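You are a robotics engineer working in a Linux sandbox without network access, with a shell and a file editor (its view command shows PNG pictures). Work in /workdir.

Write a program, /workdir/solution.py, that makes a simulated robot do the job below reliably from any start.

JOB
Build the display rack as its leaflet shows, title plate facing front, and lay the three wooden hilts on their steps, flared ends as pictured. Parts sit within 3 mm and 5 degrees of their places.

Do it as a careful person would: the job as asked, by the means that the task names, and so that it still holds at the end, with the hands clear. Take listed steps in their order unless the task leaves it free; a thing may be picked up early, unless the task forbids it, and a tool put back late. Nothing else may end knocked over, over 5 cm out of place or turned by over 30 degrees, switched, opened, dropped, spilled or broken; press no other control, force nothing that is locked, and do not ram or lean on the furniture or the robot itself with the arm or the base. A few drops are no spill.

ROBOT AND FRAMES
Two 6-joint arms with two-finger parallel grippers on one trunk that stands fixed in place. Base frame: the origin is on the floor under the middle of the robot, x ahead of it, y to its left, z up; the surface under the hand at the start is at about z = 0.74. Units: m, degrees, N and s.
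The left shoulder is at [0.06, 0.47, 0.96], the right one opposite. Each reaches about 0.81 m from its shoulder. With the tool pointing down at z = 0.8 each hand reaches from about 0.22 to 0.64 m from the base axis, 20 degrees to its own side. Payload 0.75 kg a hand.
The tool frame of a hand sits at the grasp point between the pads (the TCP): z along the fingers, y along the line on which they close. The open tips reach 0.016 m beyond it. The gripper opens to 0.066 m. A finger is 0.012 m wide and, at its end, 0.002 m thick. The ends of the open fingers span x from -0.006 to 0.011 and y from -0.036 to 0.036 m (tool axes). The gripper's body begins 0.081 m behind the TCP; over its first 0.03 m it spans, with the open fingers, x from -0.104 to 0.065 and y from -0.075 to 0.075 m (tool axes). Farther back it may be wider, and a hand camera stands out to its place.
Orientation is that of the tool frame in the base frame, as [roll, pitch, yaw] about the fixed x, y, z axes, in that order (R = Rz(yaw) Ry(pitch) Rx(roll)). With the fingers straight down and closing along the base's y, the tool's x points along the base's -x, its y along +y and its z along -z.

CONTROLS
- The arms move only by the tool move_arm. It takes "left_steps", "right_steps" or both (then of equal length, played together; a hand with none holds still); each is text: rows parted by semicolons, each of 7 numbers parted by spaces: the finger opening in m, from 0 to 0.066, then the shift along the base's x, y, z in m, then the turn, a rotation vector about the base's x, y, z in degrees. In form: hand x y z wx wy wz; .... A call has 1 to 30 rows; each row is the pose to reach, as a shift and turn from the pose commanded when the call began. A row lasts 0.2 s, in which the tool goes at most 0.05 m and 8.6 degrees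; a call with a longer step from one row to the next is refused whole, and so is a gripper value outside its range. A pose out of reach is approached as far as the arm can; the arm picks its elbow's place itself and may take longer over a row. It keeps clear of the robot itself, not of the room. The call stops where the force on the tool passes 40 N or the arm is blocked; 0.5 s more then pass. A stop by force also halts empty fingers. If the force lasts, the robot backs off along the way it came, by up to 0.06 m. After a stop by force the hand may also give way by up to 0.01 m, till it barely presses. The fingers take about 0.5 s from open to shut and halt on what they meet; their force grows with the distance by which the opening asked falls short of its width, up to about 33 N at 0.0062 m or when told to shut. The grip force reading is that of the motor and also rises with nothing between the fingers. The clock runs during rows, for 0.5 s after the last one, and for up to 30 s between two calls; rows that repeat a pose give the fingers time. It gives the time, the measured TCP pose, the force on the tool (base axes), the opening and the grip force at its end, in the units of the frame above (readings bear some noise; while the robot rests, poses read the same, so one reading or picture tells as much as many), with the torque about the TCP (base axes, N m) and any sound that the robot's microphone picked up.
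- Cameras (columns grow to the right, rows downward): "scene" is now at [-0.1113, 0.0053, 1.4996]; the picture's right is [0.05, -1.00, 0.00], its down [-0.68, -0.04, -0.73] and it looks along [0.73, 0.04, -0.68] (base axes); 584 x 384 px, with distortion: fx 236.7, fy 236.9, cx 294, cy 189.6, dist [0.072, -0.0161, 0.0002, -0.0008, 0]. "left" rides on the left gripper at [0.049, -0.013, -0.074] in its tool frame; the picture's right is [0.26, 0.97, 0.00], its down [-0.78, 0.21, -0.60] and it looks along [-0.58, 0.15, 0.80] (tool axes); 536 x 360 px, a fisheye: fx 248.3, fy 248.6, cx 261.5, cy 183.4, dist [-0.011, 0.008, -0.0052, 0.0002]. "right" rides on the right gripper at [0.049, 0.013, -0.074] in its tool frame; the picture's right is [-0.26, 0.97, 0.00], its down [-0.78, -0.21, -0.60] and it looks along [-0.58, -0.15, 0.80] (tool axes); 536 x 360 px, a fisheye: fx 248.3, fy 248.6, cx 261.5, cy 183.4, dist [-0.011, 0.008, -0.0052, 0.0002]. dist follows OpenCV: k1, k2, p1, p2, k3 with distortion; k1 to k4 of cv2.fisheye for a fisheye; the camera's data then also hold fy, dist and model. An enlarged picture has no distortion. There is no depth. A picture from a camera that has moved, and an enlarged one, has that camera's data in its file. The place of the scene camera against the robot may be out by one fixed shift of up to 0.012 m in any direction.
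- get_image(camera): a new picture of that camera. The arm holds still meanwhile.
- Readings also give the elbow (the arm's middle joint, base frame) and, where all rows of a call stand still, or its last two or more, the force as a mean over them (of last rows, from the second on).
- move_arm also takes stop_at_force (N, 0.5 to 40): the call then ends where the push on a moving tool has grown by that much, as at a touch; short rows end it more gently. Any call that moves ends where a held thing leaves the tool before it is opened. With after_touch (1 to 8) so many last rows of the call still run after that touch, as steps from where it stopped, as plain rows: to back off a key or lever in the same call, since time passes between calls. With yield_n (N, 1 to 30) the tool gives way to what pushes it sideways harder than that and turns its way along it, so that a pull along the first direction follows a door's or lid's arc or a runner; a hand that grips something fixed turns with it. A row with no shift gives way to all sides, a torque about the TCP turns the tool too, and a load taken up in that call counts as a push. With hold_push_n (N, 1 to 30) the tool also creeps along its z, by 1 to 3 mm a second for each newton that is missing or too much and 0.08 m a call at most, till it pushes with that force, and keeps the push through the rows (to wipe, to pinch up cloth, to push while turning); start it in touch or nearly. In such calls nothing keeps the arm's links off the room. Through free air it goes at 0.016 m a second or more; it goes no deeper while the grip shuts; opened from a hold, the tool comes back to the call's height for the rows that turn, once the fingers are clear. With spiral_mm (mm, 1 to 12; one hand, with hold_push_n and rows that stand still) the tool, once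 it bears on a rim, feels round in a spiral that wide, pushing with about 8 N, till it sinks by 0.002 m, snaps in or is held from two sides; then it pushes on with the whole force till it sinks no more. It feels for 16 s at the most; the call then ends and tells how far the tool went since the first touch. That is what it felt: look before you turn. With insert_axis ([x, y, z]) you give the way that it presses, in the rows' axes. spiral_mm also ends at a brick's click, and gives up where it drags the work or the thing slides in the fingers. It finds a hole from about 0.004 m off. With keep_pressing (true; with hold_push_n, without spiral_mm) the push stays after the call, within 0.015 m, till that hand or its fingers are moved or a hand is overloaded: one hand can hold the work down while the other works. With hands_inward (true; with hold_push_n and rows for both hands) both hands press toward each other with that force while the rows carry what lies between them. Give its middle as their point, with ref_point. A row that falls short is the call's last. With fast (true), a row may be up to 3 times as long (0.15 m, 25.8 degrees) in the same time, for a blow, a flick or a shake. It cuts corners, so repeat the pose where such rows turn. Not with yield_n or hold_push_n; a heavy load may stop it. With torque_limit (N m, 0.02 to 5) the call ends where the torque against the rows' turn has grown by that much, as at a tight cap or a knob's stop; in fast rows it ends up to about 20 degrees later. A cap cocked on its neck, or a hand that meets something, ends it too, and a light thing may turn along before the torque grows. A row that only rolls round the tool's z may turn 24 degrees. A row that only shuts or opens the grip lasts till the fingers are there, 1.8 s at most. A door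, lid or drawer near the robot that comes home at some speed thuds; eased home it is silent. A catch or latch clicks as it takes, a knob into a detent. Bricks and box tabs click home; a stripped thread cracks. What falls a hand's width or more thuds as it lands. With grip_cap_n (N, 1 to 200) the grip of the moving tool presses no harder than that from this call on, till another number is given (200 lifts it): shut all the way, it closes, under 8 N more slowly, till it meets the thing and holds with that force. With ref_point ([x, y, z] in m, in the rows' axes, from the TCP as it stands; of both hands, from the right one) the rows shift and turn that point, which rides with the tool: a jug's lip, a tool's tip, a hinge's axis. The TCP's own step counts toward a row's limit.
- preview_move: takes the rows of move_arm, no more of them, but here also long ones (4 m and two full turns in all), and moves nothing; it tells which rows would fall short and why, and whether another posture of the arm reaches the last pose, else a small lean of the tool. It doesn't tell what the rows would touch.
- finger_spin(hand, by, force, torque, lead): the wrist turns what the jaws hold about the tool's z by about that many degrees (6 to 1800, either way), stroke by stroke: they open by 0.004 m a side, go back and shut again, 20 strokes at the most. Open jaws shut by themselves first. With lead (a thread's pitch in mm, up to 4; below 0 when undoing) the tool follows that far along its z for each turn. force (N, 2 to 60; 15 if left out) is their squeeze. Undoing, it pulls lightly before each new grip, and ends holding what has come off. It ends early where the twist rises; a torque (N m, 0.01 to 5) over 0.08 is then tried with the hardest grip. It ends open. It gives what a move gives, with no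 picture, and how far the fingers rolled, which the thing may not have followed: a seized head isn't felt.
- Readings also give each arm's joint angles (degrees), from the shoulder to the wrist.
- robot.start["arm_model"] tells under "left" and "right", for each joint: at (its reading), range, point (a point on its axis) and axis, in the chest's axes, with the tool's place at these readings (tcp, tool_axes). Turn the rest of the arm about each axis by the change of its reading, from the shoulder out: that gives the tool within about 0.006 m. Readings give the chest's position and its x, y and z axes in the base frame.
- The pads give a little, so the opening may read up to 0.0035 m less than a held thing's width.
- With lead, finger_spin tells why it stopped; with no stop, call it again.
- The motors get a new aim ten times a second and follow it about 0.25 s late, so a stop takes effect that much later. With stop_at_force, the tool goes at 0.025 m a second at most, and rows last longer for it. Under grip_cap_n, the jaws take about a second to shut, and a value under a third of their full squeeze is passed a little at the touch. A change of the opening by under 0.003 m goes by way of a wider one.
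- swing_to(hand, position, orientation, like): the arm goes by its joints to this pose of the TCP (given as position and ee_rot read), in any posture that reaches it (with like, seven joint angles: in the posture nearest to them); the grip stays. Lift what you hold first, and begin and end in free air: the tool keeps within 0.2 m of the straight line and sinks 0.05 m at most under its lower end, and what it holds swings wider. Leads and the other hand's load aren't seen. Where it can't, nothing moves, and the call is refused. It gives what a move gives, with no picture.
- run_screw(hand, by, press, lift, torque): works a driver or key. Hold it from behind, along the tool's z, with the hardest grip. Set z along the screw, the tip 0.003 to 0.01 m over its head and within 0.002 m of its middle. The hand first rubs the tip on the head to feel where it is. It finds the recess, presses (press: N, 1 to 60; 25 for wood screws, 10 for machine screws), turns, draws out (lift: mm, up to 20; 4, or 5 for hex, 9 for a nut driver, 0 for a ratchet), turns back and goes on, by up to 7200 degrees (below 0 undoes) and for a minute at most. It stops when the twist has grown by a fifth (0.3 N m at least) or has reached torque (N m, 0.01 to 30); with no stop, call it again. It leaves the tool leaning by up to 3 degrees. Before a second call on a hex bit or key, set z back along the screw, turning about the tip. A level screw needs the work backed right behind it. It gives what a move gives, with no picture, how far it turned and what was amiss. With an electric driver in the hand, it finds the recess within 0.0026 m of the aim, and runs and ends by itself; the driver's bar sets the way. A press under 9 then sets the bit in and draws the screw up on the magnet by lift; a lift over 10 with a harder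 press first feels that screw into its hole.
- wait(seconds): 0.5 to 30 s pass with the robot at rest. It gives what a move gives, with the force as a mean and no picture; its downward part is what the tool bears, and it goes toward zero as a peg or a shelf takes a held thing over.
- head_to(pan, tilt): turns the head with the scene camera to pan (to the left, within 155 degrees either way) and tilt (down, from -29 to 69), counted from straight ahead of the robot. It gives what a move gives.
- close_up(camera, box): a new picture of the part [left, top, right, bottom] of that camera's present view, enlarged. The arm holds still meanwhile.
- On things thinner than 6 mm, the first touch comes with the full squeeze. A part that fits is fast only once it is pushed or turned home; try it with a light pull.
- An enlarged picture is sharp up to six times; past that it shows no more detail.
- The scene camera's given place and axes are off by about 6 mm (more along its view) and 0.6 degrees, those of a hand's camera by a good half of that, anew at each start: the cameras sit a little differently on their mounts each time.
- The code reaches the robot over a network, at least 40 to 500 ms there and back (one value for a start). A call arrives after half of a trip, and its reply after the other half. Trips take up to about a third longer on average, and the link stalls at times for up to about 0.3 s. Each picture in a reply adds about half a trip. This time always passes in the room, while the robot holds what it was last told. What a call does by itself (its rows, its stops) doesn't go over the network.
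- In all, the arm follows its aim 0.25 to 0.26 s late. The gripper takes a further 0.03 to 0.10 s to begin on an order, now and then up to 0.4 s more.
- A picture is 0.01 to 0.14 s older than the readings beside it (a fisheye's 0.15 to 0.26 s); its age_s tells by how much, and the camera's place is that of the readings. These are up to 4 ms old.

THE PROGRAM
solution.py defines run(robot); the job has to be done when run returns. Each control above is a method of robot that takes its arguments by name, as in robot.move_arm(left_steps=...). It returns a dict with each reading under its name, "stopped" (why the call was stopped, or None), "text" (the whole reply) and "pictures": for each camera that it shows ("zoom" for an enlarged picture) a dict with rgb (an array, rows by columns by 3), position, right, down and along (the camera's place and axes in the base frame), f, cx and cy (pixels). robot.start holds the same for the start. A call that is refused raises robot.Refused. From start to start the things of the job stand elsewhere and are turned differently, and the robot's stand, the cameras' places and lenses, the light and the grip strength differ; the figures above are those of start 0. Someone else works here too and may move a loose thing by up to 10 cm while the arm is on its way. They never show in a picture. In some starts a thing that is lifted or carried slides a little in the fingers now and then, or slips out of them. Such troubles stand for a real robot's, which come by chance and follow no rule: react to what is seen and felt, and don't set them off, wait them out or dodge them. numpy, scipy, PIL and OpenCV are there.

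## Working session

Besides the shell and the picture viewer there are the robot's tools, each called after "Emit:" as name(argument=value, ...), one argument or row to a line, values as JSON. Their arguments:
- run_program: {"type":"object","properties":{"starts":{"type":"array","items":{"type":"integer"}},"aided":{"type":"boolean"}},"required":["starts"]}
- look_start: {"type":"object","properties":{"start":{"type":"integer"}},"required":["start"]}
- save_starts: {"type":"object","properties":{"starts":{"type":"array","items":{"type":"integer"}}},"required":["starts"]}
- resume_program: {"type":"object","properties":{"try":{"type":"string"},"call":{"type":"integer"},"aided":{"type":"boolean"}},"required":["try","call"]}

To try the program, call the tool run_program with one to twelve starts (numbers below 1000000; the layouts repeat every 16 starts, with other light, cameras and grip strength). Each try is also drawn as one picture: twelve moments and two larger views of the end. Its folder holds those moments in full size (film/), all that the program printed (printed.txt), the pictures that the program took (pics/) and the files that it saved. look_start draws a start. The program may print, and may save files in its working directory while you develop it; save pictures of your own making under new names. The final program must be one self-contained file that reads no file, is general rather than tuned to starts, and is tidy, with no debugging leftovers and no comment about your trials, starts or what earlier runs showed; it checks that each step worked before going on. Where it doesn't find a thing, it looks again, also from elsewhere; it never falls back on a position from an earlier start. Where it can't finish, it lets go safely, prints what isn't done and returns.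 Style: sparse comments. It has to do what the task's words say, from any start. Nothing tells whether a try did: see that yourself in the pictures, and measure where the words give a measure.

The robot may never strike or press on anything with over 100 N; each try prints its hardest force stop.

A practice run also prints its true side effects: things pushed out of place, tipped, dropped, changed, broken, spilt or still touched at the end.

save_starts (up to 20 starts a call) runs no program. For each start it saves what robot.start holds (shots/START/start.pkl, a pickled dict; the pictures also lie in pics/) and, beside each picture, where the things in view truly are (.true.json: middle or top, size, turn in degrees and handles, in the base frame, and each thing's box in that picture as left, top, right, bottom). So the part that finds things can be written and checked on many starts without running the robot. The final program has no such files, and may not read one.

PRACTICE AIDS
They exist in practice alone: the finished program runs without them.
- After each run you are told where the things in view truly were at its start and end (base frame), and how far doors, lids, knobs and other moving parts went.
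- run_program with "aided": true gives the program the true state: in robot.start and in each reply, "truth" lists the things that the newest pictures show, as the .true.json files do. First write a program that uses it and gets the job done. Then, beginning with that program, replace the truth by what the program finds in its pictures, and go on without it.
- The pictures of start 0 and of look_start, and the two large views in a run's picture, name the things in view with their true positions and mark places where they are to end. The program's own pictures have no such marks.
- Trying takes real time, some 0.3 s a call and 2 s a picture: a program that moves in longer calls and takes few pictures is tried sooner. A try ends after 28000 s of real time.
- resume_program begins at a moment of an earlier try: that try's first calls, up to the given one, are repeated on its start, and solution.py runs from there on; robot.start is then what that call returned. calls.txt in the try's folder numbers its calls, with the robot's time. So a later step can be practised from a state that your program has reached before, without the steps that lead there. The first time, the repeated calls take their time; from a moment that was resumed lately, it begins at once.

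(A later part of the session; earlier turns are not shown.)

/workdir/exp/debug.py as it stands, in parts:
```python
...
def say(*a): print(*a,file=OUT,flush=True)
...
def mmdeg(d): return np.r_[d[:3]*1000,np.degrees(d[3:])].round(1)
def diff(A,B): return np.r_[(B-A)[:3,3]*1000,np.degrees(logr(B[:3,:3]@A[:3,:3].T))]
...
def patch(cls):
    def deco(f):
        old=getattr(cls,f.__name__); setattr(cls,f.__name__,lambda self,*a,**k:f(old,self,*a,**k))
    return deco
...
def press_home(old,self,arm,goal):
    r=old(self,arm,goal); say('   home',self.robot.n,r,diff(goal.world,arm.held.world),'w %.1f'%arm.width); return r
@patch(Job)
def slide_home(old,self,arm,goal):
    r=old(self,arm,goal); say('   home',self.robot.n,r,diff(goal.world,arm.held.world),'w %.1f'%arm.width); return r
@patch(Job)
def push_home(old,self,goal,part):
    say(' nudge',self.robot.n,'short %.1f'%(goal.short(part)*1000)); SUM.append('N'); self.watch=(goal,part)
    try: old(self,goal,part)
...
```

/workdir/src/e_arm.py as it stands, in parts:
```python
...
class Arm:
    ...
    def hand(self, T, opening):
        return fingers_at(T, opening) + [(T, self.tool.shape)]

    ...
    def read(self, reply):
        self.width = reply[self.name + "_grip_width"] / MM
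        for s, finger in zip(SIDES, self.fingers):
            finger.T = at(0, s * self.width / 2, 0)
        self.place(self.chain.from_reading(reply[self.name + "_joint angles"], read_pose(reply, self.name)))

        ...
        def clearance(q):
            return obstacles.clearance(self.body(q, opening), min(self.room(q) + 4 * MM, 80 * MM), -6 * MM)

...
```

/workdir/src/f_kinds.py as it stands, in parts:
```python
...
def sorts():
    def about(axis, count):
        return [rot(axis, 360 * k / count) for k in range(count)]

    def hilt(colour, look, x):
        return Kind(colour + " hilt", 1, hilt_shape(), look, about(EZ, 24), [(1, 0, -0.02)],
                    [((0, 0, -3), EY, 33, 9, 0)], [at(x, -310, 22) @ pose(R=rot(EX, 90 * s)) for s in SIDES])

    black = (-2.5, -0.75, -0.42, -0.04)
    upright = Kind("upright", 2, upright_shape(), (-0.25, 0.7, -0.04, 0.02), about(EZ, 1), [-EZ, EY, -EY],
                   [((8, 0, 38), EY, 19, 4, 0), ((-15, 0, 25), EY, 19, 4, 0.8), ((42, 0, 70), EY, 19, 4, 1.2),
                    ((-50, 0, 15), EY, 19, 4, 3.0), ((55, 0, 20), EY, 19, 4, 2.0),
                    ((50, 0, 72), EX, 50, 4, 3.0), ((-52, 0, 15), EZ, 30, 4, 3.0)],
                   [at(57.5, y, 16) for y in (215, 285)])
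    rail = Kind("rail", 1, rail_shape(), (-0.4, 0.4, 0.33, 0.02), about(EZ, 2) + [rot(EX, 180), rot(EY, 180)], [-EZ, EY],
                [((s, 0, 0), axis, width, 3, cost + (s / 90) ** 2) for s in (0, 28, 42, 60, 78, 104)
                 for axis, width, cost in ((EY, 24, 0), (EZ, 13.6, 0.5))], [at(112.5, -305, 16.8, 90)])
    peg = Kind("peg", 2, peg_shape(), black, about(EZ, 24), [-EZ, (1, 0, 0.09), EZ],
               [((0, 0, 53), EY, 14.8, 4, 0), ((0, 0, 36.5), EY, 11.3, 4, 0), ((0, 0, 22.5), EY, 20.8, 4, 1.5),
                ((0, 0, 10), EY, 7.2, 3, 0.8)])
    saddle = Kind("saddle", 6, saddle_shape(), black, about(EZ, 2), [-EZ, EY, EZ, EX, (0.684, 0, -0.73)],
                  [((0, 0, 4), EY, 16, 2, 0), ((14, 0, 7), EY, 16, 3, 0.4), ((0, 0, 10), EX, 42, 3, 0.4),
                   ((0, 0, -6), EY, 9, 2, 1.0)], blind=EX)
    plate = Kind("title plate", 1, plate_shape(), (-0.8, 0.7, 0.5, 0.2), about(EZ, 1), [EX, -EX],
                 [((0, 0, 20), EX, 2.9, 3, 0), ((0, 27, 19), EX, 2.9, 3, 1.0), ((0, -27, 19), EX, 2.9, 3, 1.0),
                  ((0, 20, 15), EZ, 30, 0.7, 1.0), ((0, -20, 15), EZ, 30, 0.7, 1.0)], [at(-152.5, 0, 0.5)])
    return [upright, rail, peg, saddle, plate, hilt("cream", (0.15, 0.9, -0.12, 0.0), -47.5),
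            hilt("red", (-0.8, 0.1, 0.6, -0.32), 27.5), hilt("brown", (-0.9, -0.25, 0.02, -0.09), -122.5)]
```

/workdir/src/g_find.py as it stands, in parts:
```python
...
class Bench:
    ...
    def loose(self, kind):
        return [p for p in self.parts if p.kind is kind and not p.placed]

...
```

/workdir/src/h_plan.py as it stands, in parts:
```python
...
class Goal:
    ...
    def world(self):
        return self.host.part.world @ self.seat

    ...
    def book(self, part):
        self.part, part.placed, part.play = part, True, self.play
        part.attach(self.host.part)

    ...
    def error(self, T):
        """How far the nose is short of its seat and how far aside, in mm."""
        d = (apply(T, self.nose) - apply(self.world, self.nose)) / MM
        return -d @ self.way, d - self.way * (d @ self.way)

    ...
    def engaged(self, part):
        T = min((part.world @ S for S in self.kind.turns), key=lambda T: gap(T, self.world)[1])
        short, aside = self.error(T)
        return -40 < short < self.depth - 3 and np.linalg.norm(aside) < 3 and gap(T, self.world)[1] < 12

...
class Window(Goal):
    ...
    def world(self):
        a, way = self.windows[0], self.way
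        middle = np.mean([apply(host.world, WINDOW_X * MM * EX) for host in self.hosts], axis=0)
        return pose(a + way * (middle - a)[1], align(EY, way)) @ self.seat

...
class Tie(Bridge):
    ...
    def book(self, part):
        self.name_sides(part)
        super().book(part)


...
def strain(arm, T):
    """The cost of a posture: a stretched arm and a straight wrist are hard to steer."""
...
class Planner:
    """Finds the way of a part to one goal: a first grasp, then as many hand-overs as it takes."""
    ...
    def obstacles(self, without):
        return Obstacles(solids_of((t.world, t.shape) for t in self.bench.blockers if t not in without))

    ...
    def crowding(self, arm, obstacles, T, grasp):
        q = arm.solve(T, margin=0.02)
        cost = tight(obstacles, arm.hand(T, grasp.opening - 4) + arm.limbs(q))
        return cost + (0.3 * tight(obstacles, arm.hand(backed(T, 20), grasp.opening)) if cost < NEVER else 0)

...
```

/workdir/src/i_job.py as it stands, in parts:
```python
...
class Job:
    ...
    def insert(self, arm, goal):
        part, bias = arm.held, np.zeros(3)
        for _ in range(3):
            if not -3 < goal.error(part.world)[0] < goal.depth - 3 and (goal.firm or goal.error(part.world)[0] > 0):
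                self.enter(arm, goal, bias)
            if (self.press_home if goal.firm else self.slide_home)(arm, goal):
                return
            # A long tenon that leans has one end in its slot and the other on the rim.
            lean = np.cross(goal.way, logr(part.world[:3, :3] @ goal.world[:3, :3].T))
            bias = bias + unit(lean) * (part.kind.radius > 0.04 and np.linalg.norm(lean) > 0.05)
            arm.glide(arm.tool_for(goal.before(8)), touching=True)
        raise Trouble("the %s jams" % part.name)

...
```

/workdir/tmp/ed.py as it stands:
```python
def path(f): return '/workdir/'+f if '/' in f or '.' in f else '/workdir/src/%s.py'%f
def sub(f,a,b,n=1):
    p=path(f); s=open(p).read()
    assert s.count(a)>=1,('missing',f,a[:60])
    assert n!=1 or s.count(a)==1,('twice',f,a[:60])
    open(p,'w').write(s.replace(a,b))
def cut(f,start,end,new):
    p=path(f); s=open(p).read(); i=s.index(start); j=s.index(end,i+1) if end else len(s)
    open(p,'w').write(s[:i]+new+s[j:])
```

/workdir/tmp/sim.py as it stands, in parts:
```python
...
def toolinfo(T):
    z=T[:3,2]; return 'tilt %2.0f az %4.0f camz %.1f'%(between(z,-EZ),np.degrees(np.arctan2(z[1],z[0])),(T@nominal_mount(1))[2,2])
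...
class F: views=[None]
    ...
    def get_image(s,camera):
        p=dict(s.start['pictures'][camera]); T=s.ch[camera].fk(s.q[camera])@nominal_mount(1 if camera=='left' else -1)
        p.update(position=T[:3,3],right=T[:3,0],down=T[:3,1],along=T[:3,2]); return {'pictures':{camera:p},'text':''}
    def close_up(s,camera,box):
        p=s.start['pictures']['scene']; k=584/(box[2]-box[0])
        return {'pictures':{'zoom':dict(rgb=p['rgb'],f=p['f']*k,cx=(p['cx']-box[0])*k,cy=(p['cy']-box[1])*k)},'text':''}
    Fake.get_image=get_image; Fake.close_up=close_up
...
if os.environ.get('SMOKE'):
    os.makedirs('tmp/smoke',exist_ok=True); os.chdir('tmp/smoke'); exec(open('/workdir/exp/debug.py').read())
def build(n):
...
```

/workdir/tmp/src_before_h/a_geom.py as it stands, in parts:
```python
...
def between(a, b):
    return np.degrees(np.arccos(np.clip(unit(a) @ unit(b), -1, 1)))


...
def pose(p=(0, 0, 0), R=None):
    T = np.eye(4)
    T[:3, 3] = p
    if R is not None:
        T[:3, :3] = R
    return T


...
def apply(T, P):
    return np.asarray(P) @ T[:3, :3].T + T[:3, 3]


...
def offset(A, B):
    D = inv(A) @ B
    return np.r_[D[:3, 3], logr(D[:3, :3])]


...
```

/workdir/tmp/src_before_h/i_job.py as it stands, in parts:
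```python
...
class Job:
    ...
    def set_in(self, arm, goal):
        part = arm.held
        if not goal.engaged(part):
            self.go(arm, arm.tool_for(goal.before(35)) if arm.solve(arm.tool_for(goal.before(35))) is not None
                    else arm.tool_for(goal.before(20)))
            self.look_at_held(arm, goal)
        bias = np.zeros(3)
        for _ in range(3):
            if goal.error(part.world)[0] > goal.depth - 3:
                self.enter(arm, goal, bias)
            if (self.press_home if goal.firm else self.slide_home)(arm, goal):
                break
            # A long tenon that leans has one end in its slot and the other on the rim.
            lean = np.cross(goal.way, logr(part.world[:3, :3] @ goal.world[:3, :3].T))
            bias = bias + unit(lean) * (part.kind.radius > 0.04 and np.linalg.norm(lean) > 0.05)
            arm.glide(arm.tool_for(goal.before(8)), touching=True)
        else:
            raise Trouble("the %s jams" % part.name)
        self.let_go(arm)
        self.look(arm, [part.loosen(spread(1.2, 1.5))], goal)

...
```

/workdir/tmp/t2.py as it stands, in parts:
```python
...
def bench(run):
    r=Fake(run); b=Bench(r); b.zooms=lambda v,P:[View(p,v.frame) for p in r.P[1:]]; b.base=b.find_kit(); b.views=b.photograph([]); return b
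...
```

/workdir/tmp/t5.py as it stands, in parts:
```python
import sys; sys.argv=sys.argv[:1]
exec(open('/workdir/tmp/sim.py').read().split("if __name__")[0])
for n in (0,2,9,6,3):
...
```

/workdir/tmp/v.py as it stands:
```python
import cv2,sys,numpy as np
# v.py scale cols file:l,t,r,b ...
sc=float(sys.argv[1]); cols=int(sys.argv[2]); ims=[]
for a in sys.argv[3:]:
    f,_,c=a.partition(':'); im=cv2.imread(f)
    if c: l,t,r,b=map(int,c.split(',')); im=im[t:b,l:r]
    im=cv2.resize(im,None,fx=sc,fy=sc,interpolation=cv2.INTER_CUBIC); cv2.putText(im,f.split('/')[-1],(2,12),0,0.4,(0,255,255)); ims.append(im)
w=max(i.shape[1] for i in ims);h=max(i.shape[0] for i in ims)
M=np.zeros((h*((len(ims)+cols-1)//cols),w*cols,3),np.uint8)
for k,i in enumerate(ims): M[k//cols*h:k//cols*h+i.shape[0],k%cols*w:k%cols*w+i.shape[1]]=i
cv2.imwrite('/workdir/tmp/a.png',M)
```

```bash
cd /workdir; cat > tmp/e.py <<'E'
from ed import *
sub('i_job','if not -3 < goal.error(part.world)[0] < goal.depth - 3 and (goal.firm or goal.error(part.world)[0] > 0):','if goal.error(part.world)[0] > goal.depth - 3:')
sub('h_plan','return -40 < short < self.depth - 3','return -4 < short < self.depth - 3')
sub('tmp/sim.py','''        p=s.start['pictures']['scene']; k=584/(box[2]-box[0])
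        return {'pictures':{'zoom':dict(rgb''','''        p=s.start['pictures']['scene'] if camera=='scene' else get_image(s,camera)['pictures'][camera]; k=584/(box[2]-box[0])
        return {'pictures':{'zoom':dict(**{a:p[a] for a in('position','right','down','along')},rgb''')
sub('exp/debug.py','''    r=old(self,arm,goal); say('   home',self.robot.n,r,diff(goal.world,arm.held.world),'w %.1f'%arm.width); return r
@patch(Job)
def slide_home''','''    r=old(self,arm,goal); say('   home',self.robot.n,r,diff(goal.world,arm.held.world),'w %.1f'%arm.width); return r
@patch(Job)
def look_at_held(old,self,arm,goal=None):
    p=arm.held; T=p.T; old(self,arm,goal); C=pose(p.kind.centre); d=mmdeg(offset(T@C,p.T@C))
    if np.abs(d).max()>1.5: say('    shifted in hand m%.2f'%p.merit,d)
@patch(Job)
def slide_home''')
E
./py tmp/e.py; (SMOKE=1 timeout 550 ./py tmp/sim.py 0 2>&1 | tail -22 | cut -c1-260) & (timeout 550 ./py tmp/sim.py 15 5 2>&1 | cut -c1-330 > tmp/d15.txt); wait; cat tmp/d15.txt
```

```text
== layout 0
right upright     8.2s  34 L[tilt 30 az   -0 camz -0.4 w19 p[ 8  0 37]] -> tilt 30 az   -0 camz -0.4 bend 0.64 wrist 1.06 room 30.0
left upright      6.0s  32 L[tilt 15 az   -0 camz -0.6 w19 p[ 8  0 37]] -> tilt 15 az   -0 camz -0.6 bend 1.19 wrist 0.90 room 30.0
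rail             11.4s 113 R[tilt 30 az   58 camz -0.4 w24 p[28  0  0]] -> tilt 28 az   90 camz -0.4 bend 0.70 wrist 1.04 room 10.3 R[tilt 28 az   90 camz -0.4 w24 p[-60   0   0]] -> tilt 30 az   90 camz -0.4 bend 0.79 wrist 0.99 room 19.3
right peg        15.5s  95 L[tilt 45 az   72 camz -1.0 w15 p[ 0  1 52]] R[tilt 71 az   29 camz -0.3 w11 p[ 0 -1 36]] -> tilt 60 az   90 camz -0.9 bend 1.06 wrist 0.90 room 5.8
left peg          8.7s  48 L[tilt 45 az   92 camz -1.0 w11 p[ 0  1 36]] -> tilt 45 az  -90 camz -1.0 bend 1.27 wrist 0.93 room 5.0
right saddle 3    7.8s  42 L[tilt  1 az  -91 camz -0.8 w16 p[-14   0   7]] -> tilt 30 az   -0 camz -1.0 bend 0.41 wrist 1.23 room 3.0
right saddle 2    7.5s  46 L[tilt 30 az -160 camz -1.0 w16 p[14  0  7]] -> tilt 30 az   -0 camz -1.0 bend 0.76 wrist 1.07 room 3.1
right saddle 1    7.7s  42 L[tilt 15 az  149 camz -0.9 w16 p[-14   0   7]] -> tilt 15 az   -0 camz -0.9 bend 0.76 wrist 1.15 room 3.1
left saddle 3     8.5s  40 L[tilt 15 az    2 camz -0.6 w42 p[ 0  0 10]] -> tilt 15 az  -90 camz -0.6 bend 0.83 wrist 1.23 room 5.0
left saddle 2     8.2s  39 L[tilt 12 az  173 camz -0.7 w16 p[14  0  7]] -> tilt 15 az   -0 camz -0.6 bend 1.14 wrist 0.98 room 3.0
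left saddle 1     9.3s  38 L[tilt 30 az    5 camz -1.0 w16 p[-14   0   7]] -> tilt 30 az   -0 camz -1.0 bend 1.63 wrist 0.64 room 3.0
title plate       8.5s  39 L[tilt  0 az  -62 camz -0.8 w3 p[ 0  0 20]] -> tilt  0 az   16 camz -0.8 bend 1.11 wrist 1.08 room 9.0
cream hilt       10.0s  42 R[tilt 30 az   90 camz -1.0 w33 p[ 5  0 -6]] -> tilt 33 az   66 camz -0.9 bend 1.00 wrist 0.58 room 12.6
red hilt         10.5s  29 R[tilt 30 az   90 camz -1.0 w33 p[ 5  0 -6]] -> tilt 33 az   66 camz -0.9 bend 0.74 wrist 0.77 room 12.1
brown hilt       10.3s  29 R[tilt 45 az   90 camz -1.0 w33 p[ 4  0 -7]] -> tilt 47 az   75 camz -0.9 bend 0.64 wrist 0.74 room 8.8
sim 725.0000000000005 calls <function Wrap.__getattr__.<locals>.f at 0x7f9d00c17d80> looks <function Wrap.__getattr__.<locals>.f at 0x7f9d00c17380>
== layout 15
right upright     5.5s  68 L[tilt  0 az  -24 camz -0.8 w19 p[ 8  0 37]] R[tilt 32 az  107 camz -0.4 w19 p[-14   0  24]] -> tilt 60 az    0 camz 0.1 bend 1.25 wrist 0.82 room 18.8
left upright      1.9s  42 L[tilt 30 az   -0 camz -0.4 w19 p[ 8  0 37]] -> tilt 30 az   -0 camz -0.4 bend 0.98 wrist 0.83 room 30.0
rail              5.8s 113 R[tilt 30 az   90 camz -0.4 w24 p[28  0  0]] -> tilt 28 az   90 camz -0.4 bend 0.54 wrist 1.16 room 10.3 R[tilt 28 az   90 camz -0.4 w24 p[-60   0   0]] -> tilt 30 az   90 camz -0.4 bend 0.64 wrist 1.11 room 19.3
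e_arm.py:157: UserWarning: Gimbal lock detected. Setting third angle to zero since it is not possible to uniquely determine all angles.
right peg         9.3s  83 L[tilt 45 az   65 camz -1.0 w15 p[ 0  1 52]] R[tilt 70 az  104 camz 0.2 w11 p[ 0 -1 36]] -> tilt 90 az   60 camz 0.6 bend 1.39 wrist 1.07 room 2.0
left peg          3.1s  48 L[tilt 45 az   47 camz -1.0 w11 p[ 0 -1 36]] -> tilt 45 az  -90 camz -1.0 bend 0.85 wrist 1.02 room 5.0
right saddle 3    5.6s  81 L[tilt 15 az -138 camz -0.9 w16 p[-14   0   7]] R[tilt 70 az   34 camz -0.2 w16 p[14  0  7]] -> tilt 45 az    0 camz -1.0 bend 0.96 wrist 0.82 room 3.1
right saddle 2    6.4s  91 L[tilt 30 az   32 camz -1.0 w16 p[-14   0   7]] R[tilt 36 az  121 camz -1.0 w16 p[14  0  7]] -> tilt 30 az    0 camz -1.0 bend 0.98 wrist 0.90 room 3.1
right saddle 1    7.3s  80 L[tilt  0 az  -85 camz -0.8 w42 p[ 0  0 10]] R[tilt 55 az  121 camz -0.7 w16 p[-14   0   7]] -> tilt 15 az    0 camz -0.9 bend 0.85 wrist 1.07 room 3.3
left saddle 3     2.2s  48 L[tilt 45 az   42 camz -1.0 w42 p[ 0  0 10]] -> tilt 45 az  -90 camz -1.0 bend 0.74 wrist 1.07 room 4.1
left saddle 2     1.7s  44 L[tilt 15 az  -48 camz -0.9 w16 p[-14   0   7]] -> tilt 15 az    0 camz -0.9 bend 0.82 wrist 1.13 room 3.1
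left saddle of step 1: no hand gets at the saddle
left saddle of step 1: no hand gets at the saddle
left saddle of step 1: no hand gets at the saddle
left saddle of step 1: no hand gets at the saddle
left saddle of step 1: no hand gets at the saddle
left saddle of step 1: no hand gets at the saddle
left saddle of step 1: no hand gets at the saddle
FAILED the left saddle of step 1 isn't in place []
sim 716.6000000000003 calls 324 looks 108
== layout 5
right upright     5.4s  81 L[tilt 45 az    0 camz -1.0 w19 p[-14   0  24]] R[tilt 32 az   96 camz -1.0 w19 p[ 8  0 37]] -> tilt 15 az  180 camz -0.9 bend 0.69 wrist 1.53 room 18.9
left upright      1.7s  40 L[tilt 45 az    0 camz -1.0 w19 p[ 9  0 37]] -> tilt 45 az    0 camz -1.0 bend 0.80 wrist 0.94 room 19.4
rail              6.5s 113 R[tilt 30 az   90 camz -0.4 w24 p[28  0  0]] -> tilt 28 az   90 camz -0.4 bend 1.23 wrist 0.93 room 10.3 R[tilt 13 az   90 camz -0.6 w24 p[-60   0   0]] -> tilt 15 az   90 camz -0.6 bend 1.13 wrist 1.02 room 15.2
right peg         8.5s  61 R[tilt 60 az   52 camz -0.9 w15 p[ 1  0 53]] -> tilt 60 az   90 camz -0.9 bend 1.37 wrist 1.08 room 5.4
left peg          3.5s  51 L[tilt 45 az   37 camz -1.0 w11 p[ 0  1 36]] -> tilt 45 az  -90 camz -1.0 bend 0.81 wrist 0.89 room 5.0
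right saddle 3    2.7s  48 R[tilt 15 az  -89 camz -0.9 w42 p[ 0  0 10]] -> tilt 15 az   90 camz -0.9 bend 0.96 wrist 1.18 room 5.4
right saddle 2    6.3s  88 L[tilt 30 az  114 camz -1.0 w16 p[-14   0   7]] R[tilt 36 az  121 camz -1.0 w16 p[14  0  7]] -> tilt 30 az   -0 camz -1.0 bend 1.58 wrist 0.65 room 3.1
right saddle 1    4.8s  89 L[tilt 30 az   45 camz -1.0 w16 p[14  0  7]] R[tilt 36 az  121 camz -1.0 w16 p[-14   0   7]] -> tilt 30 az   -0 camz -1.0 bend 1.74 wrist 0.59 room 3.0
left saddle 3     1.7s  41 L[tilt 45 az -167 camz -1.0 w42 p[ 0  0 10]] -> tilt 45 az  -90 camz -1.0 bend 0.66 wrist 0.96 room 4.1
left saddle 2     1.8s  36 L[tilt 30 az  -24 camz -0.4 w16 p[-14   0   7]] -> tilt 30 az    0 camz -0.4 bend 0.48 wrist 1.17 room 3.0
left saddle 1    28.1s 121 L[tilt 30 az  176 camz -0.4 w42 p[ 0  0 10]] R[tilt 69 az   91 camz -0.8 w9 p[-1  0 -7]] L[tilt 83 az  -95 camz -0.5 w16 p[14  0  7]] -> tilt 15 az    0 camz -0.9 bend 0.69 wrist 1.19 room 3.1
title plate       2.8s  41 R[tilt  0 az  -20 camz -0.8 w3 p[ 0  0 20]] -> tilt  0 az  -66 camz -0.8 bend 1.25 wrist 1.01 room 9.0
cream hilt        2.9s  29 R[tilt 15 az   90 camz -0.9 w33 p[ 6  0 -5]] -> tilt 15 az   90 camz -0.9 bend 1.25 wrist 0.91 room 17.1
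red hilt          3.3s  29 R[tilt 30 az   90 camz -1.0 w33 p[ 5  0 -6]] -> tilt 30 az   90 camz -1.0 bend 1.20 wrist 0.88 room 9.6
brown hilt        5.5s  42 R[tilt 45 az  -72 camz -1.0 w33 p[ 4  0 -7]] -> tilt 45 az   90 camz -1.0 bend 1.07 wrist 0.96 room 13.6
sim 929.1000000000003 calls 418 looks 143
```

```bash
cd /workdir; cat > tmp/t6.py <<'E'
import sys; sys.argv=sys.argv[:1]
exec(open('/workdir/tmp/sim.py').read().split("if __name__")[0])
for n in range(16):
    j=build(n); sh={s:apply(a.base,a.chain.shoulder) for s,a in j.arms.items()}
    print('layout',n,'shoulders',(sh[1]*1000).round(),(sh[-1]*1000).round())
    for p in j.bench.parts:
        if p.name in('saddle','peg','rail') or 'hilt' in p.name and gap(p.world,min(p.kind.homes,key=lambda H:gap(H,p.world)[0]))[0]>0.01:
            d=min(np.linalg.norm((p.centre-s)[:2]) for s in sh.values()); tilt=between(p.world[:3,2],EZ)
            if tilt>10 or d>0.58 or d<0.27 or p.name=='rail': print('    ',p.name,(p.centre*1000).round(),'dist %.2f'%d,'tilt %.0f'%tilt,'yaw %.0f'%np.degrees(np.arctan2(p.world[1,0],p.world[0,0])))
E
./py tmp/t6.py
```

```text
layout 0 shoulders [-396.  410.  208.] [-396. -530.  208.]
     rail [ 150. -365.    7.] dist 0.57 tilt 0 yaw -122
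     saddle [ -6. 456.   2.] dist 0.39 tilt 29 yaw -91
     saddle [194. 229.  15.] dist 0.62 tilt 0 yaw 5
layout 1 shoulders [-396.  460.  208.] [-396. -480.  208.]
     rail [ 159. -369.    7.] dist 0.57 tilt 0 yaw -44
     peg [205. 265.  30.] dist 0.63 tilt 0 yaw -28
     peg [158. 280.  30.] dist 0.58 tilt 0 yaw 89
     saddle [-149.  393.   15.] dist 0.26 tilt 0 yaw 160
     saddle [198. 327.  15.] dist 0.61 tilt 0 yaw -141
layout 2 shoulders [-346.  560.  208.] [-346. -380.  208.]
     rail [ 112. -305.   17.] dist 0.46 tilt 0 yaw -90
     peg [-168.  406.   30.] dist 0.24 tilt 0 yaw -73
     saddle [-124.  156.    8.] dist 0.46 tilt 90 yaw -173
     saddle [195. 254.  15.] dist 0.62 tilt 0 yaw 4
layout 3 shoulders [-495.  460.  208.] [-495. -480.  208.]
     rail [  84. -399.    7.] dist 0.58 tilt 0 yaw 86
     saddle [-83. 465.  -4.] dist 0.41 tilt 90 yaw -135
     saddle [138. 361.  15.] dist 0.64 tilt 0 yaw 35
layout 4 shoulders [-396.  510.  208.] [-396. -430.  208.]
     rail [ 112. -305.   17.] dist 0.52 tilt 0 yaw -90
     peg [176. 370.  30.] dist 0.59 tilt 0 yaw 120
     saddle [178. 314.  15.] dist 0.61 tilt 0 yaw -98
layout 5 shoulders [-396.  560.  208.] [-396. -380.  208.]
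     rail [ 112. -305.   17.] dist 0.51 tilt 0 yaw -90
     saddle [-194.  386.    3.] dist 0.27 tilt 0 yaw -77
     saddle [170. 306.  15.] dist 0.62 tilt 0 yaw 156
     brown hilt [-136. -330.   23.] dist 0.26 tilt 90 yaw 108
layout 6 shoulders [-346.  410.  208.] [-346. -530.  208.]
     rail [ 112. -305.   17.] dist 0.51 tilt 0 yaw -90
     saddle [-162.  379.   15.] dist 0.19 tilt 0 yaw 2
     saddle [-77. 404.  15.] dist 0.27 tilt 0 yaw -123
     saddle [-174.  225.   16.] dist 0.25 tilt 3 yaw 178
layout 7 shoulders [-396.  510.  208.] [-396. -430.  208.]
     rail [ 112. -305.   17.] dist 0.52 tilt 0 yaw -90
     peg [158. 265.  30.] dist 0.61 tilt 0 yaw -171
     saddle [-25. 458.  -4.] dist 0.37 tilt 90 yaw 154
     saddle [182. 335.  15.] dist 0.60 tilt 0 yaw -175
     saddle [202. 259.  15.] dist 0.65 tilt 0 yaw 121
layout 8 shoulders [-395.  410.  208.] [-395. -530.  208.]
     rail [ 112. -305.   17.] dist 0.56 tilt 0 yaw -90
     saddle [-169.  399.   15.] dist 0.23 tilt 0 yaw 61
     saddle [210. 271.  15.] dist 0.62 tilt 0 yaw 76
layout 9 shoulders [-546.  510.  208.] [-546. -430.  208.]
     rail [ 184. -369.    7.] dist 0.73 tilt 0 yaw -77
     saddle [ 50. 461.  -4.] dist 0.60 tilt 90 yaw -179
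     saddle [-21. 449.  -4.] dist 0.53 tilt 90 yaw -24
     saddle [-156.   68.   15.] dist 0.59 tilt 0 yaw -160
     saddle [174. 334.  15.] dist 0.74 tilt 0 yaw -48
layout 10 shoulders [-396.  460.  208.] [-396. -480.  208.]
     rail [ 172. -367.    7.] dist 0.58 tilt 0 yaw -56
     saddle [-174.  419.   15.] dist 0.23 tilt 0 yaw 111
layout 11 shoulders [-446.  410.  208.] [-446. -530.  208.]
     rail [ 141. -374.    7.] dist 0.61 tilt 0 yaw 63
     saddle [-62. 473.  -4.] dist 0.39 tilt 90 yaw 161
     saddle [175. 383.  15.] dist 0.62 tilt 0 yaw 125
     saddle [182. 256.  15.] dist 0.65 tilt 0 yaw 108
layout 12 shoulders [-396.  510.  208.] [-396. -430.  208.]
     rail [ 180. -306.    7.] dist 0.59 tilt 0 yaw -25
     saddle [130. 449.  -4.] dist 0.53 tilt 90 yaw -118
layout 13 shoulders [-396.  460.  208.] [-396. -480.  208.]
     rail [ 194. -284.    7.] dist 0.62 tilt 0 yaw 3
     saddle [-194.  408.    3.] dist 0.21 tilt 0 yaw -99
     saddle [184. 337.  15.] dist 0.59 tilt 0 yaw 80
layout 14 shoulders [-396.  510.  208.] [-396. -430.  208.]
     rail [ 202. -298.    7.] dist 0.61 tilt 0 yaw 18
     peg [174. 268.  30.] dist 0.62 tilt 0 yaw 31
     saddle [174. 374.  15.] dist 0.59 tilt 0 yaw 68
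     saddle [ 20. 446.   4.] dist 0.42 tilt 59 yaw -90
layout 15 shoulders [-446.  460.  208.] [-446. -480.  208.]
     rail [ 113. -305.   17.] dist 0.58 tilt 0 yaw -90
     peg [140. 394.  30.] dist 0.59 tilt 0 yaw 152
     saddle [-200.  243.   -4.] dist 0.33 tilt 90 yaw 132
     saddle [-27. 445.  -4.] dist 0.42 tilt 90 yaw 22
     saddle [159. 329.  15.] dist 0.62 tilt 0 yaw 32
```

```bash
cd /workdir; cat > tmp/t7.py <<'E'
import sys; A=sys.argv[1:]; sys.argv=sys.argv[:1]
exec(open('/workdir/tmp/sim.py').read().split("if __name__")[0])
for n in map(int,A):
    j=build(n); g=j.goals[-5]
    for k,gg in enumerate(j.goals[:2]):
        p=j.bench.loose(gg.kind)[0]; p.T=gg.world; gg.book(p)
    P=Planner(j.bench,j.arms,g)
    for p in j.bench.loose(g.kind):
        tilt=between(p.world[:3,2],EZ); d=np.linalg.norm((p.centre-apply(j.arms[1].base,j.arms[1].chain.shoulder))[:2])
        if tilt<10 and 0.27<d<0.6: continue
        around=P.obstacles([p]); best={}
        for arm in j.arms.values():
          for gr in g.kind.grasps:
            for S in g.kind.turns:
                T=p.world@S@gr.T; c=strain(arm,T) if T[2,2]<0.1 else NEVER
                if c<NEVER:
                    cr=P.crowding(arm,around,T,gr); room=around.clearance(arm.hand(T,gr.opening-4))*1000
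                    key=(gr.width,); tot=min(c+cr+gr.cost,99)-room/100
                    if tot<best.get(key,(1e9,))[0]: best[key]=(tot,'%s strain %.1f crowd %.1f own %.1f room %.1f %s'%(arm.name[0],c,cr,gr.cost,room,toolinfo(T)))
        print(n,(p.centre*1000).round(),'tilt %.0f dist %.2f'%(tilt,d))
        for k,v in best.items(): print('     ',k,v[1])
E
./py tmp/t7.py 15 9 12 3 7 11 14 0 2 13 5 6
```

```text
15 [-200.  243.   -4.] tilt 90 dist 0.33
      (16,) l strain 0.7 crowd inf own 0.0 room -67.0 tilt 90 az -108 camz 0.2
      (42,) l strain 0.3 crowd inf own 0.4 room -3.4 tilt 15 az   42 camz -0.6
15 [-27. 445.  -4.] tilt 90 dist 0.42
      (16,) l strain 1.1 crowd inf own 0.0 room -67.0 tilt 90 az  -68 camz -0.2
      (42,) l strain 0.3 crowd 0.6 own 0.4 room 2.8 tilt  0 az  -68 camz -0.8
      (9,) l strain 1.1 crowd inf own 1.0 room -67.0 tilt 90 az  -68 camz -0.2
15 [159. 329.  15.] tilt 0 dist 0.62
      (16,) l strain 0.5 crowd 0.1 own 0.0 room 9.9 tilt 30 az   32 camz -1.0
      (42,) l strain 0.6 crowd 0.1 own 0.4 room 9.1 tilt 30 az  -58 camz -0.4
9 [ 50. 461.  -4.] tilt 90 dist 0.60
      (16,) l strain 1.4 crowd inf own 2.3 room -67.0 tilt 90 az   16 camz 0.2
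      (42,) l strain 4.1 crowd inf own 0.4 room -4.8 tilt 15 az  -89 camz -0.6
      (9,) l strain 1.5 crowd inf own 3.4 room -67.0 tilt 90 az   16 camz 0.2
9 [-21. 449.  -4.] tilt 90 dist 0.53
      (16,) l strain 1.7 crowd inf own 2.4 room -67.0 tilt 90 az  -54 camz -0.2
      (42,) l strain 0.4 crowd 0.3 own 0.4 room 5.0 tilt  0 az -114 camz -0.8
      (9,) l strain 1.9 crowd inf own 3.3 room -67.0 tilt 90 az  -54 camz -0.2
9 [174. 334.  15.] tilt 0 dist 0.74
12 [130. 449.  -4.] tilt 90 dist 0.53
      (16,) l strain 2.5 crowd inf own 0.9 room -67.0 tilt 90 az   47 camz 0.2
      (42,) l strain 1.0 crowd 6.5 own 0.4 room 0.2 tilt 15 az  152 camz -0.6
3 [-83. 465.  -4.] tilt 90 dist 0.41
      (16,) l strain 1.6 crowd inf own 2.4 room -67.0 tilt 90 az   75 camz 0.2
      (42,) l strain 0.2 crowd 0.6 own 0.4 room 3.0 tilt 30 az  135 camz -1.0
      (9,) l strain 1.8 crowd inf own 3.3 room -67.0 tilt 90 az   75 camz 0.2
3 [138. 361.  15.] tilt 0 dist 0.64
      (16,) l strain 0.9 crowd 0.5 own 0.0 room 3.6 tilt 30 az   35 camz -1.0
      (42,) l strain 1.1 crowd 1.0 own 0.4 room 2.0 tilt 30 az  -55 camz -0.4
7 [-25. 458.  -4.] tilt 90 dist 0.37
      (16,) l strain 0.9 crowd inf own 0.0 room -67.0 tilt 90 az   64 camz -0.2
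      (42,) l strain 0.3 crowd 0.4 own 0.4 room 3.9 tilt 15 az   64 camz -0.9
      (9,) l strain 0.9 crowd inf own 1.0 room -67.0 tilt 90 az   64 camz -0.2
7 [182. 335.  15.] tilt 0 dist 0.60
      (16,) l strain 0.5 crowd 0.1 own 0.0 room 10.9 tilt 15 az    5 camz -0.9
      (42,) l strain 1.0 crowd 0.1 own 0.4 room 15.0 tilt 30 az  -85 camz -0.4
7 [202. 259.  15.] tilt 0 dist 0.65
      (16,) l strain 0.5 crowd inf own 2.8 room -3.0 tilt 60 az  -59 camz 0.1
      (42,) l strain 3.1 crowd inf own 0.4 room -4.0 tilt 30 az   31 camz -0.4
11 [-62. 473.  -4.] tilt 90 dist 0.39
      (16,) l strain 0.7 crowd inf own 0.0 room -67.0 tilt 90 az   71 camz -0.2
      (42,) l strain 0.3 crowd 0.6 own 0.4 room 3.0 tilt 30 az   71 camz -0.4
      (9,) l strain 0.7 crowd inf own 1.0 room -67.0 tilt 90 az   71 camz -0.2
11 [175. 383.  15.] tilt 0 dist 0.62
      (16,) l strain 1.2 crowd 0.1 own 0.4 room 12.9 tilt 15 az  -55 camz -0.9
      (42,) l strain 0.5 crowd 0.1 own 0.4 room 15.0 tilt 30 az   35 camz -0.4
11 [182. 256.  15.] tilt 0 dist 0.65
      (16,) l strain 1.9 crowd 0.1 own 0.4 room 9.3 tilt 45 az  -72 camz -1.0
      (42,) l strain 0.6 crowd 0.1 own 0.4 room 9.9 tilt 45 az   18 camz -0.2
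14 [ 20. 446.   4.] tilt 59 dist 0.42
      (16,) l strain 0.2 crowd 0.1 own 0.0 room 11.4 tilt 29 az   90 camz -0.4
      (42,) l strain 0.9 crowd inf own 0.4 room -9.2 tilt 60 az  107 camz -0.3
      (9,) l strain 0.5 crowd inf own 1.0 room -39.4 tilt 76 az  -90 camz 0.4
0 [ -6. 456.   2.] tilt 29 dist 0.39
      (16,) l strain 0.3 crowd 0.1 own 0.0 room 9.7 tilt  1 az  -91 camz -0.8
      (42,) l strain 0.3 crowd inf own 0.4 room -0.8 tilt 32 az   60 camz -0.5
      (9,) l strain 1.1 crowd inf own 3.4 room -84.2 tilt 76 az  -91 camz -0.8
0 [194. 229.  15.] tilt 0 dist 0.62
      (16,) l strain 0.5 crowd 0.1 own 0.4 room 12.1 tilt 30 az    5 camz -1.0
      (42,) l strain 1.8 crowd 0.1 own 0.4 room 15.1 tilt 30 az  -85 camz -1.0
2 [-124.  156.    8.] tilt 90 dist 0.46
      (16,) r strain 1.0 crowd inf own 0.0 room -55.0 tilt 90 az   97 camz 0.2
      (42,) l strain 0.4 crowd 0.9 own 0.4 room 2.2 tilt 15 az   97 camz -0.6
      (9,) r strain 0.9 crowd inf own 1.0 room -55.0 tilt 90 az   97 camz 0.2
2 [195. 254.  15.] tilt 0 dist 0.62
      (16,) l strain 0.5 crowd 0.1 own 0.0 room 9.9 tilt 30 az    4 camz -1.0
      (42,) l strain 0.7 crowd 0.1 own 0.4 room 14.5 tilt 45 az  -86 camz -0.2
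13 [-194.  408.    3.] tilt 0 dist 0.21
      (42,) l strain 0.1 crowd 0.1 own 0.4 room 10.8 tilt 30 az  171 camz -1.0
5 [-161.  -77.   15.] tilt 0 dist 0.68
      (16,) r strain 0.2 crowd 0.1 own 0.0 room 10.9 tilt 15 az -179 camz -0.9
      (42,) r strain 0.2 crowd 0.1 own 0.4 room 15.9 tilt 15 az  -89 camz -0.9
5 [-194.  386.    3.] tilt 0 dist 0.27
      (16,) l strain 0.8 crowd inf own 2.7 room -15.8 tilt 75 az  103 camz 0.4
      (42,) l strain 0.2 crowd 0.2 own 0.4 room 5.9 tilt 30 az -167 camz -1.0
5 [170. 306.  15.] tilt 0 dist 0.62
      (16,) l strain 0.8 crowd 0.1 own 0.5 room 10.8 tilt 15 az  -24 camz -0.6
6 [-162.  379.   15.] tilt 0 dist 0.19
      (16,) l strain 0.2 crowd 0.2 own 0.0 room 6.5 tilt 30 az -178 camz -1.0
6 [-77. 404.  15.] tilt 0 dist 0.27
      (16,) l strain 0.2 crowd 0.1 own 0.0 room 10.9 tilt 15 az -123 camz -0.9
      (42,) l strain 0.1 crowd 0.1 own 0.4 room 14.4 tilt 30 az  147 camz -1.0
6 [-174.  225.   16.] tilt 3 dist 0.25
      (16,) l strain 0.2 crowd 0.2 own 0.0 room 6.9 tilt 27 az  178 camz -1.0
```

```bash
cd /workdir; rm -f tmp/a.png; ./py tmp/v.py 2.5 2 shots/15/pics/000_scene.png:60,110,330,300 shots/9/pics/000_scene.png:160,90,430,280
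```

```text
(no output)
```

View /workdir/tmp/a.png

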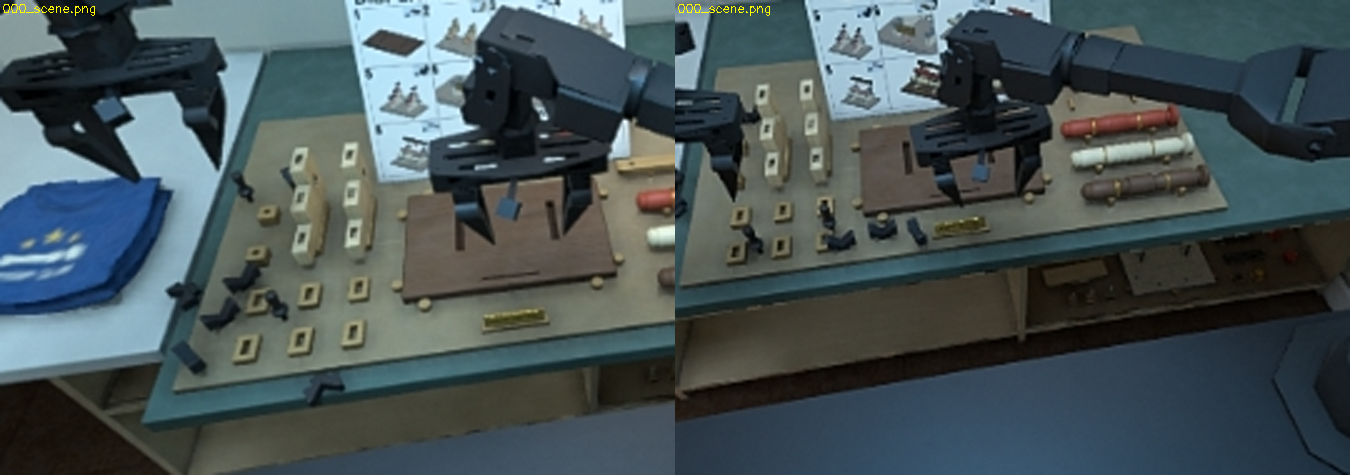

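```bash
cd /workdir; cat > tmp/e.py <<'E'
from ed import *
sub('f_kinds','((0, 0, -6), EY, 9, 2, 1.0)], blind=EX)','''((0, 0, -6), EY, 9, 2, 1.0), ((18, 3.5, 10), EZ, 20.2, 2, 1.5), ((18, -3.5, 10), EZ, 20.2, 2, 1.5)], blind=EX)''')
sub('tmp/t7.py',"if tilt<10 and 0.27<d<0.6: continue","if tilt<10 or tilt>170: continue")
sub('tmp/t7.py',"for k,v in best.items(): print('     ',k,v[1])","for k,v in best.items(): v[0]<98 and print('     ',k,v[1])")
sub('tmp/t7.py',"    P=Planner(","    print(len(g.kind.grasps)); P=Planner(")
E
./py tmp/e.py; ./py tmp/t7.py 15 9 12 14 2; cat src/c_kin.py | head -40
```

```text
162
15 [-200.  243.   -4.] tilt 90 dist 0.33
      (20.2,) l strain 0.2 crowd 0.2 own 1.5 room 7.2 tilt 15 az  132 camz -0.9
15 [-27. 445.  -4.] tilt 90 dist 0.42
      (42,) l strain 0.3 crowd 0.6 own 0.4 room 2.8 tilt  0 az  -68 camz -0.8
      (20.2,) l strain 0.2 crowd 0.2 own 1.5 room 6.2 tilt  0 az -140 camz -0.8
162
9 [ 50. 461.  -4.] tilt 90 dist 0.60
9 [-21. 449.  -4.] tilt 90 dist 0.53
      (42,) l strain 0.4 crowd 0.3 own 0.4 room 5.0 tilt  0 az -114 camz -0.8
      (20.2,) l strain 0.3 crowd 0.2 own 1.5 room 6.7 tilt  0 az  174 camz -0.8
162
12 [130. 449.  -4.] tilt 90 dist 0.53
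      (42,) l strain 1.0 crowd 6.5 own 0.4 room 0.2 tilt 15 az  152 camz -0.6
      (20.2,) l strain 0.3 crowd 0.1 own 1.5 room 8.3 tilt 15 az   62 camz -0.9
162
14 [ 20. 446.   4.] tilt 59 dist 0.42
      (16,) l strain 0.2 crowd 0.1 own 0.0 room 11.4 tilt 29 az   90 camz -0.4
162
2 [-124.  156.    8.] tilt 90 dist 0.46
      (42,) l strain 0.4 crowd 0.9 own 0.4 room 2.2 tilt 15 az   97 camz -0.6
      (20.2,) l strain 0.2 crowd 0.1 own 1.5 room 9.5 tilt  0 az   25 camz -0.8


# ---------------------------------------------------------------- kinematics

JOINTS = [0, 1, 3, 4, 5, 6]
UPPER_ARM, FOREARM, HAND = np.array([0.05955, 0, 0.3]), 0.3, 0.1997


def rz(a):
    c, s = np.cos(a), np.sin(a)
    return np.array([[c, -s, 0], [s, c, 0], [0, 0, 1]])


def ry(a):
    c, s = np.cos(a), np.sin(a)
    return np.array([[c, 0, s], [0, 1, 0], [-s, 0, c]])


class Chain:
    """One arm; joint angles in radians, without the dummy third joint."""

    def __init__(self, model, chest):
        self.shoulder = np.array(chest) + model["point"][1]
        self.way = np.sign(model["axis"][0][2])
        self.low, self.high = np.radians(np.array(model["range"])[JOINTS]).T

    def links(self, q):
        base = rz(self.way * q[0])
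        upper, fore = base @ ry(q[1]), base @ ry(q[1] + q[2])
        elbow = self.shoulder + upper @ UPPER_ARM
        wrist = elbow + fore[:, 2] * FOREARM
        rolled = fore @ rz(self.way * q[3])
        tool = rolled @ ry(q[4]) @ rz(self.way * q[5])
        axes = np.array([self.way * EZ, base[:, 1], base[:, 1], self.way * fore[:, 2], rolled[:, 1],
                         self.way * tool[:, 2]])
        points = np.array([self.shoulder, self.shoulder, elbow, wrist, wrist, wrist])
        return pose(wrist + tool[:, 2] * HAND, tool), axes, points

    def fk(self, q):
        return self.links(q)[0]
```

```bash
cd /workdir; tail -3 runs/025_start44/printed.txt | cut -c1-900; grep -E "hunt|=====|TROUBLE|NOT AS|close_on|closed|search" runs/025_start44/trace.txt | sed -E 's/ +/ /g' | cut -c1-260 | sed -n '1,3p;25,90p'
```

```text
cream hilt: the cream hilt doesn't go in
R upR: H s 1/1 | L upR: s 1/1 | rail: s 1/1 s s s T s s 1/1 N | R peg: H s 1/1 | L peg: 1/1 | R3: s 1/1 | R2: moved moved moved H 1/1 | R1: H T T PUT PUT H 1/1 1/2 | L3: moved SEARCH s 2/2 | L2: 1/1 H H 1/1 SEARCH moved moved moved T T T FAILED | L1: T T T FAILED | title plate: s s s s 5/5 | cream hilt: T s T PUT SEARCH s s s T FAILED PUT
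calls 1047 sim 2082 real 4912 cpu 838
 hunt 34.9s {} [('title plate', np.float64(0.9), [-153, 0, 16], 0), ('upright', np.float64(0.74), [58, 215, 53], 0), ('upright', np.float64(0.72), [58, 285, 53], 0), ('red hilt', np.float64(0.7), [28, -310, 22], 90), ('brown hilt', np.float64(0.65), [-122, -31
===== right upright 28
 close_on 32 left upright tilt 15 az 180 camz -0.9 at [ 8. 0. 37.] w 19 centre [ 58.1 285.2 53.4]
 close_on 405 right saddle tilt 30 az 128 camz -1.0 at [-0. -0. 10.] w 42 centre [-141.8 104.7 15.9]
 closed 409 width 41.0 off [ 0.66 0.68 -0.25 -0. 0.16 -0.53]
===== right saddle of step 2 432
 hunt 27.5s {'thorough': True, 'enough': np.float64(0.6037786935550242)} [('saddle', np.float64(0.65), [76, 454, 12], 113)]
 NOT AS EXPECTED 0.5637786935550242
 hunt 20.2s {'thorough': True, 'enough': 0.5} [('saddle', np.float64(0.64), [132, 449, -6], 91)]
 NOT AS EXPECTED 0.14636046505381456
 hunt 22.9s {'thorough': True, 'enough': np.float64(0.5674839958909085)} [('saddle', np.float64(0.67), [87, 458, 4], 22)]
 NOT AS EXPECTED 0.5274839958909084
 close_on 443 left saddle tilt 1 az 18 camz -0.8 at [-14. 0. 7.] w 16 centre [ -6.3 398.3 15.8]
 closed 447 width 14.9 off [-1.3 0.16 -2.21 0.07 0.12 0.27]
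 close_on 457 right saddle tilt 35 az 101 camz -1.0 at [14. 0. 7.] w 16 centre [-73.1 47.4 137. ]
 closed 461 width 14.9 off [-0.12 0.59 -0.44 0.27 -0.09 -0.01]
===== right saddle of step 1 486
 close_on 493 left saddle tilt 15 az 10 camz -0.9 at [-0. 0. 5.] w 16 centre [ 53.9 385. 16.3]
 closed 497 width 14.9 off [ 0.19 -0.03 -0.96 -0.01 -0.17 0.09]
 close_on 508 right saddle tilt 35 az 109 camz -0.3 at [14. 0. 7.] w 16 centre [-75.2 53.1 133.8]
 closed 512 width 14.9 off [ 0.69 -0.11 2.56 0.36 -0.09 -0.01]
 TROUBLE 515 the left arm finds no clear way [14.9, 29.0]
 TROUBLE 515 the left arm finds no clear way [14.9, 29.0]
 close_on 527 left saddle tilt 15 az 114 camz -0.9 at [-0. -0. 10.] w 42 centre [-163.7 233.1 16.9]
 closed 531 width 40.9 off [-0.22 0.9 -1.38 0.01 0.29 0.01]
 close_on 543 left saddle tilt 17 az -179 camz -0.9 at [14. 0. 7.] w 16 centre [-65.8 274.7 17.9]
 closed 547 width 14.8 off [ 0.33 -0.63 0.12 0. 0.01 0.07]
 close_on 556 right saddle tilt 35 az 100 camz -0.3 at [-14. 0. 7.] w 16 centre [-73.3 46.3 134.8]
 closed 560 width 14.8 off [-0.18 1.45 0.5 0.27 -0.15 0.22]
 close_on 589 right saddle tilt 12 az -1 camz -0.9 at [-14. 0. 7.] w 16 centre [-37.1 -69.3 53.8]
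 closed 593 width 14.9 off [-1.15 -0.45 -2.09 -0.09 0.4 -0.37]
===== left saddle of step 3 621
 hunt 30.8s {'thorough': True, 'enough': 0.5} []
 NOT AS EXPECTED 0.12390315393507563
 search 625 saddle
 hunt 6.5s {} [('saddle', np.float64(0.86), [-148, -89, 15], 0), ('saddle', np.float64(0.84), [-149, 150, 15], 0)]
 close_on 636 left saddle tilt 45 az -90 camz -1.0 at [ 0. 0. 10.] w 42 centre [-149.7 150.2 16.2]
 closed 640 width 40.8 off [ 0.13 -1.42 0.07 -0.22 -0.04 0.14]
===== left saddle of step 2 670
 close_on 676 right saddle tilt 30 az 178 camz -0.4 at [14. 0. 7.] w 16 centre [-148.3 -89. 16.2]
 closed 680 width 15.0 off [ 0.52 -0.77 -1. -0.06 -0.01 -0.06]
 hunt 16.8s {'thorough': True, 'enough': np.float64(0.5530247629672154)} []
 close_on 710 left saddle tilt 14 az -3 camz -0.9 at [-0. 0. 5.] w 16 centre [16.7 70.5 81.3]
 closed 714 width 18.3 off [ 2.03 -0.2 0.09 0.08 -0.16 -0.56]
 close_on 724 right saddle tilt 57 az 106 camz -0.9 at [ 0. 0. 10.] w 42 centre [-71.6 53.3 149.7]
 closed 728 width 40.7 off [ 0.67 1.56 1.16 0.26 0.11 -0.08]
 close_on 739 left saddle tilt 55 az -112 camz -0.9 at [-14. 0. 7.] w 16 centre [-82.6 50.7 145.9]
 closed 743 width 14.8 off [ 1.51 0.12 -0.52 0.06 0.06 0.16]
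 search 768 saddle
 hunt 9.8s {} [('saddle', np.float64(0.69), [65, -47, 34], 0), ('saddle', np.float64(0.68), [-14, -49, 34], 0)]
 hunt 36.5s {'thorough': True, 'enough': np.float64(0.5212723311945104)} [('saddle', np.float64(0.57), [-48, -46, 56], 54)]
 NOT AS EXPECTED 0.48127233119451046
 hunt 13.6s {'thorough': True, 'enough': np.float64(0.6789589545832548)} []
 NOT AS EXPECTED 0.6589589545832548
 hunt 0.5s {'thorough': True, 'enough': 0.5} []
 NOT AS EXPECTED 0.3796388749775731
 TROUBLE 786 no hand gets at the saddle [29.8, 56.0]
 TROUBLE 786 no hand gets at the saddle [29.8, 56.0]
 TROUBLE 786 no hand gets at the saddle [29.8, 56.0]
===== left saddle of step 1 786
 TROUBLE 786 no hand gets at the saddle [29.8, 56.0]
 TROUBLE 786 no hand gets at the saddle [29.8, 56.0]
 TROUBLE 786 no hand gets at the saddle [29.8, 56.0]
===== title plate 786
 close_on 790 right title plate tilt 4 az -84 camz -0.8 at [ 0. 0. 20.] w 2.9 centre [-152.2 2.3 16.1]
 closed 794 width 2.1 off [-0.76 1.13 -0.6 0.22 0.17 0.06]
===== cream hilt 848
 close_on 852 right cream hilt tilt 15 az 92 camz -0.9 at [-0. -6. -5.] w 33 centre [ -46.5 -310.1 22. ]
 closed 856 width 28.6 off [-0.67 0.47 -0.51 -0.04 0.13 0.08]
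```

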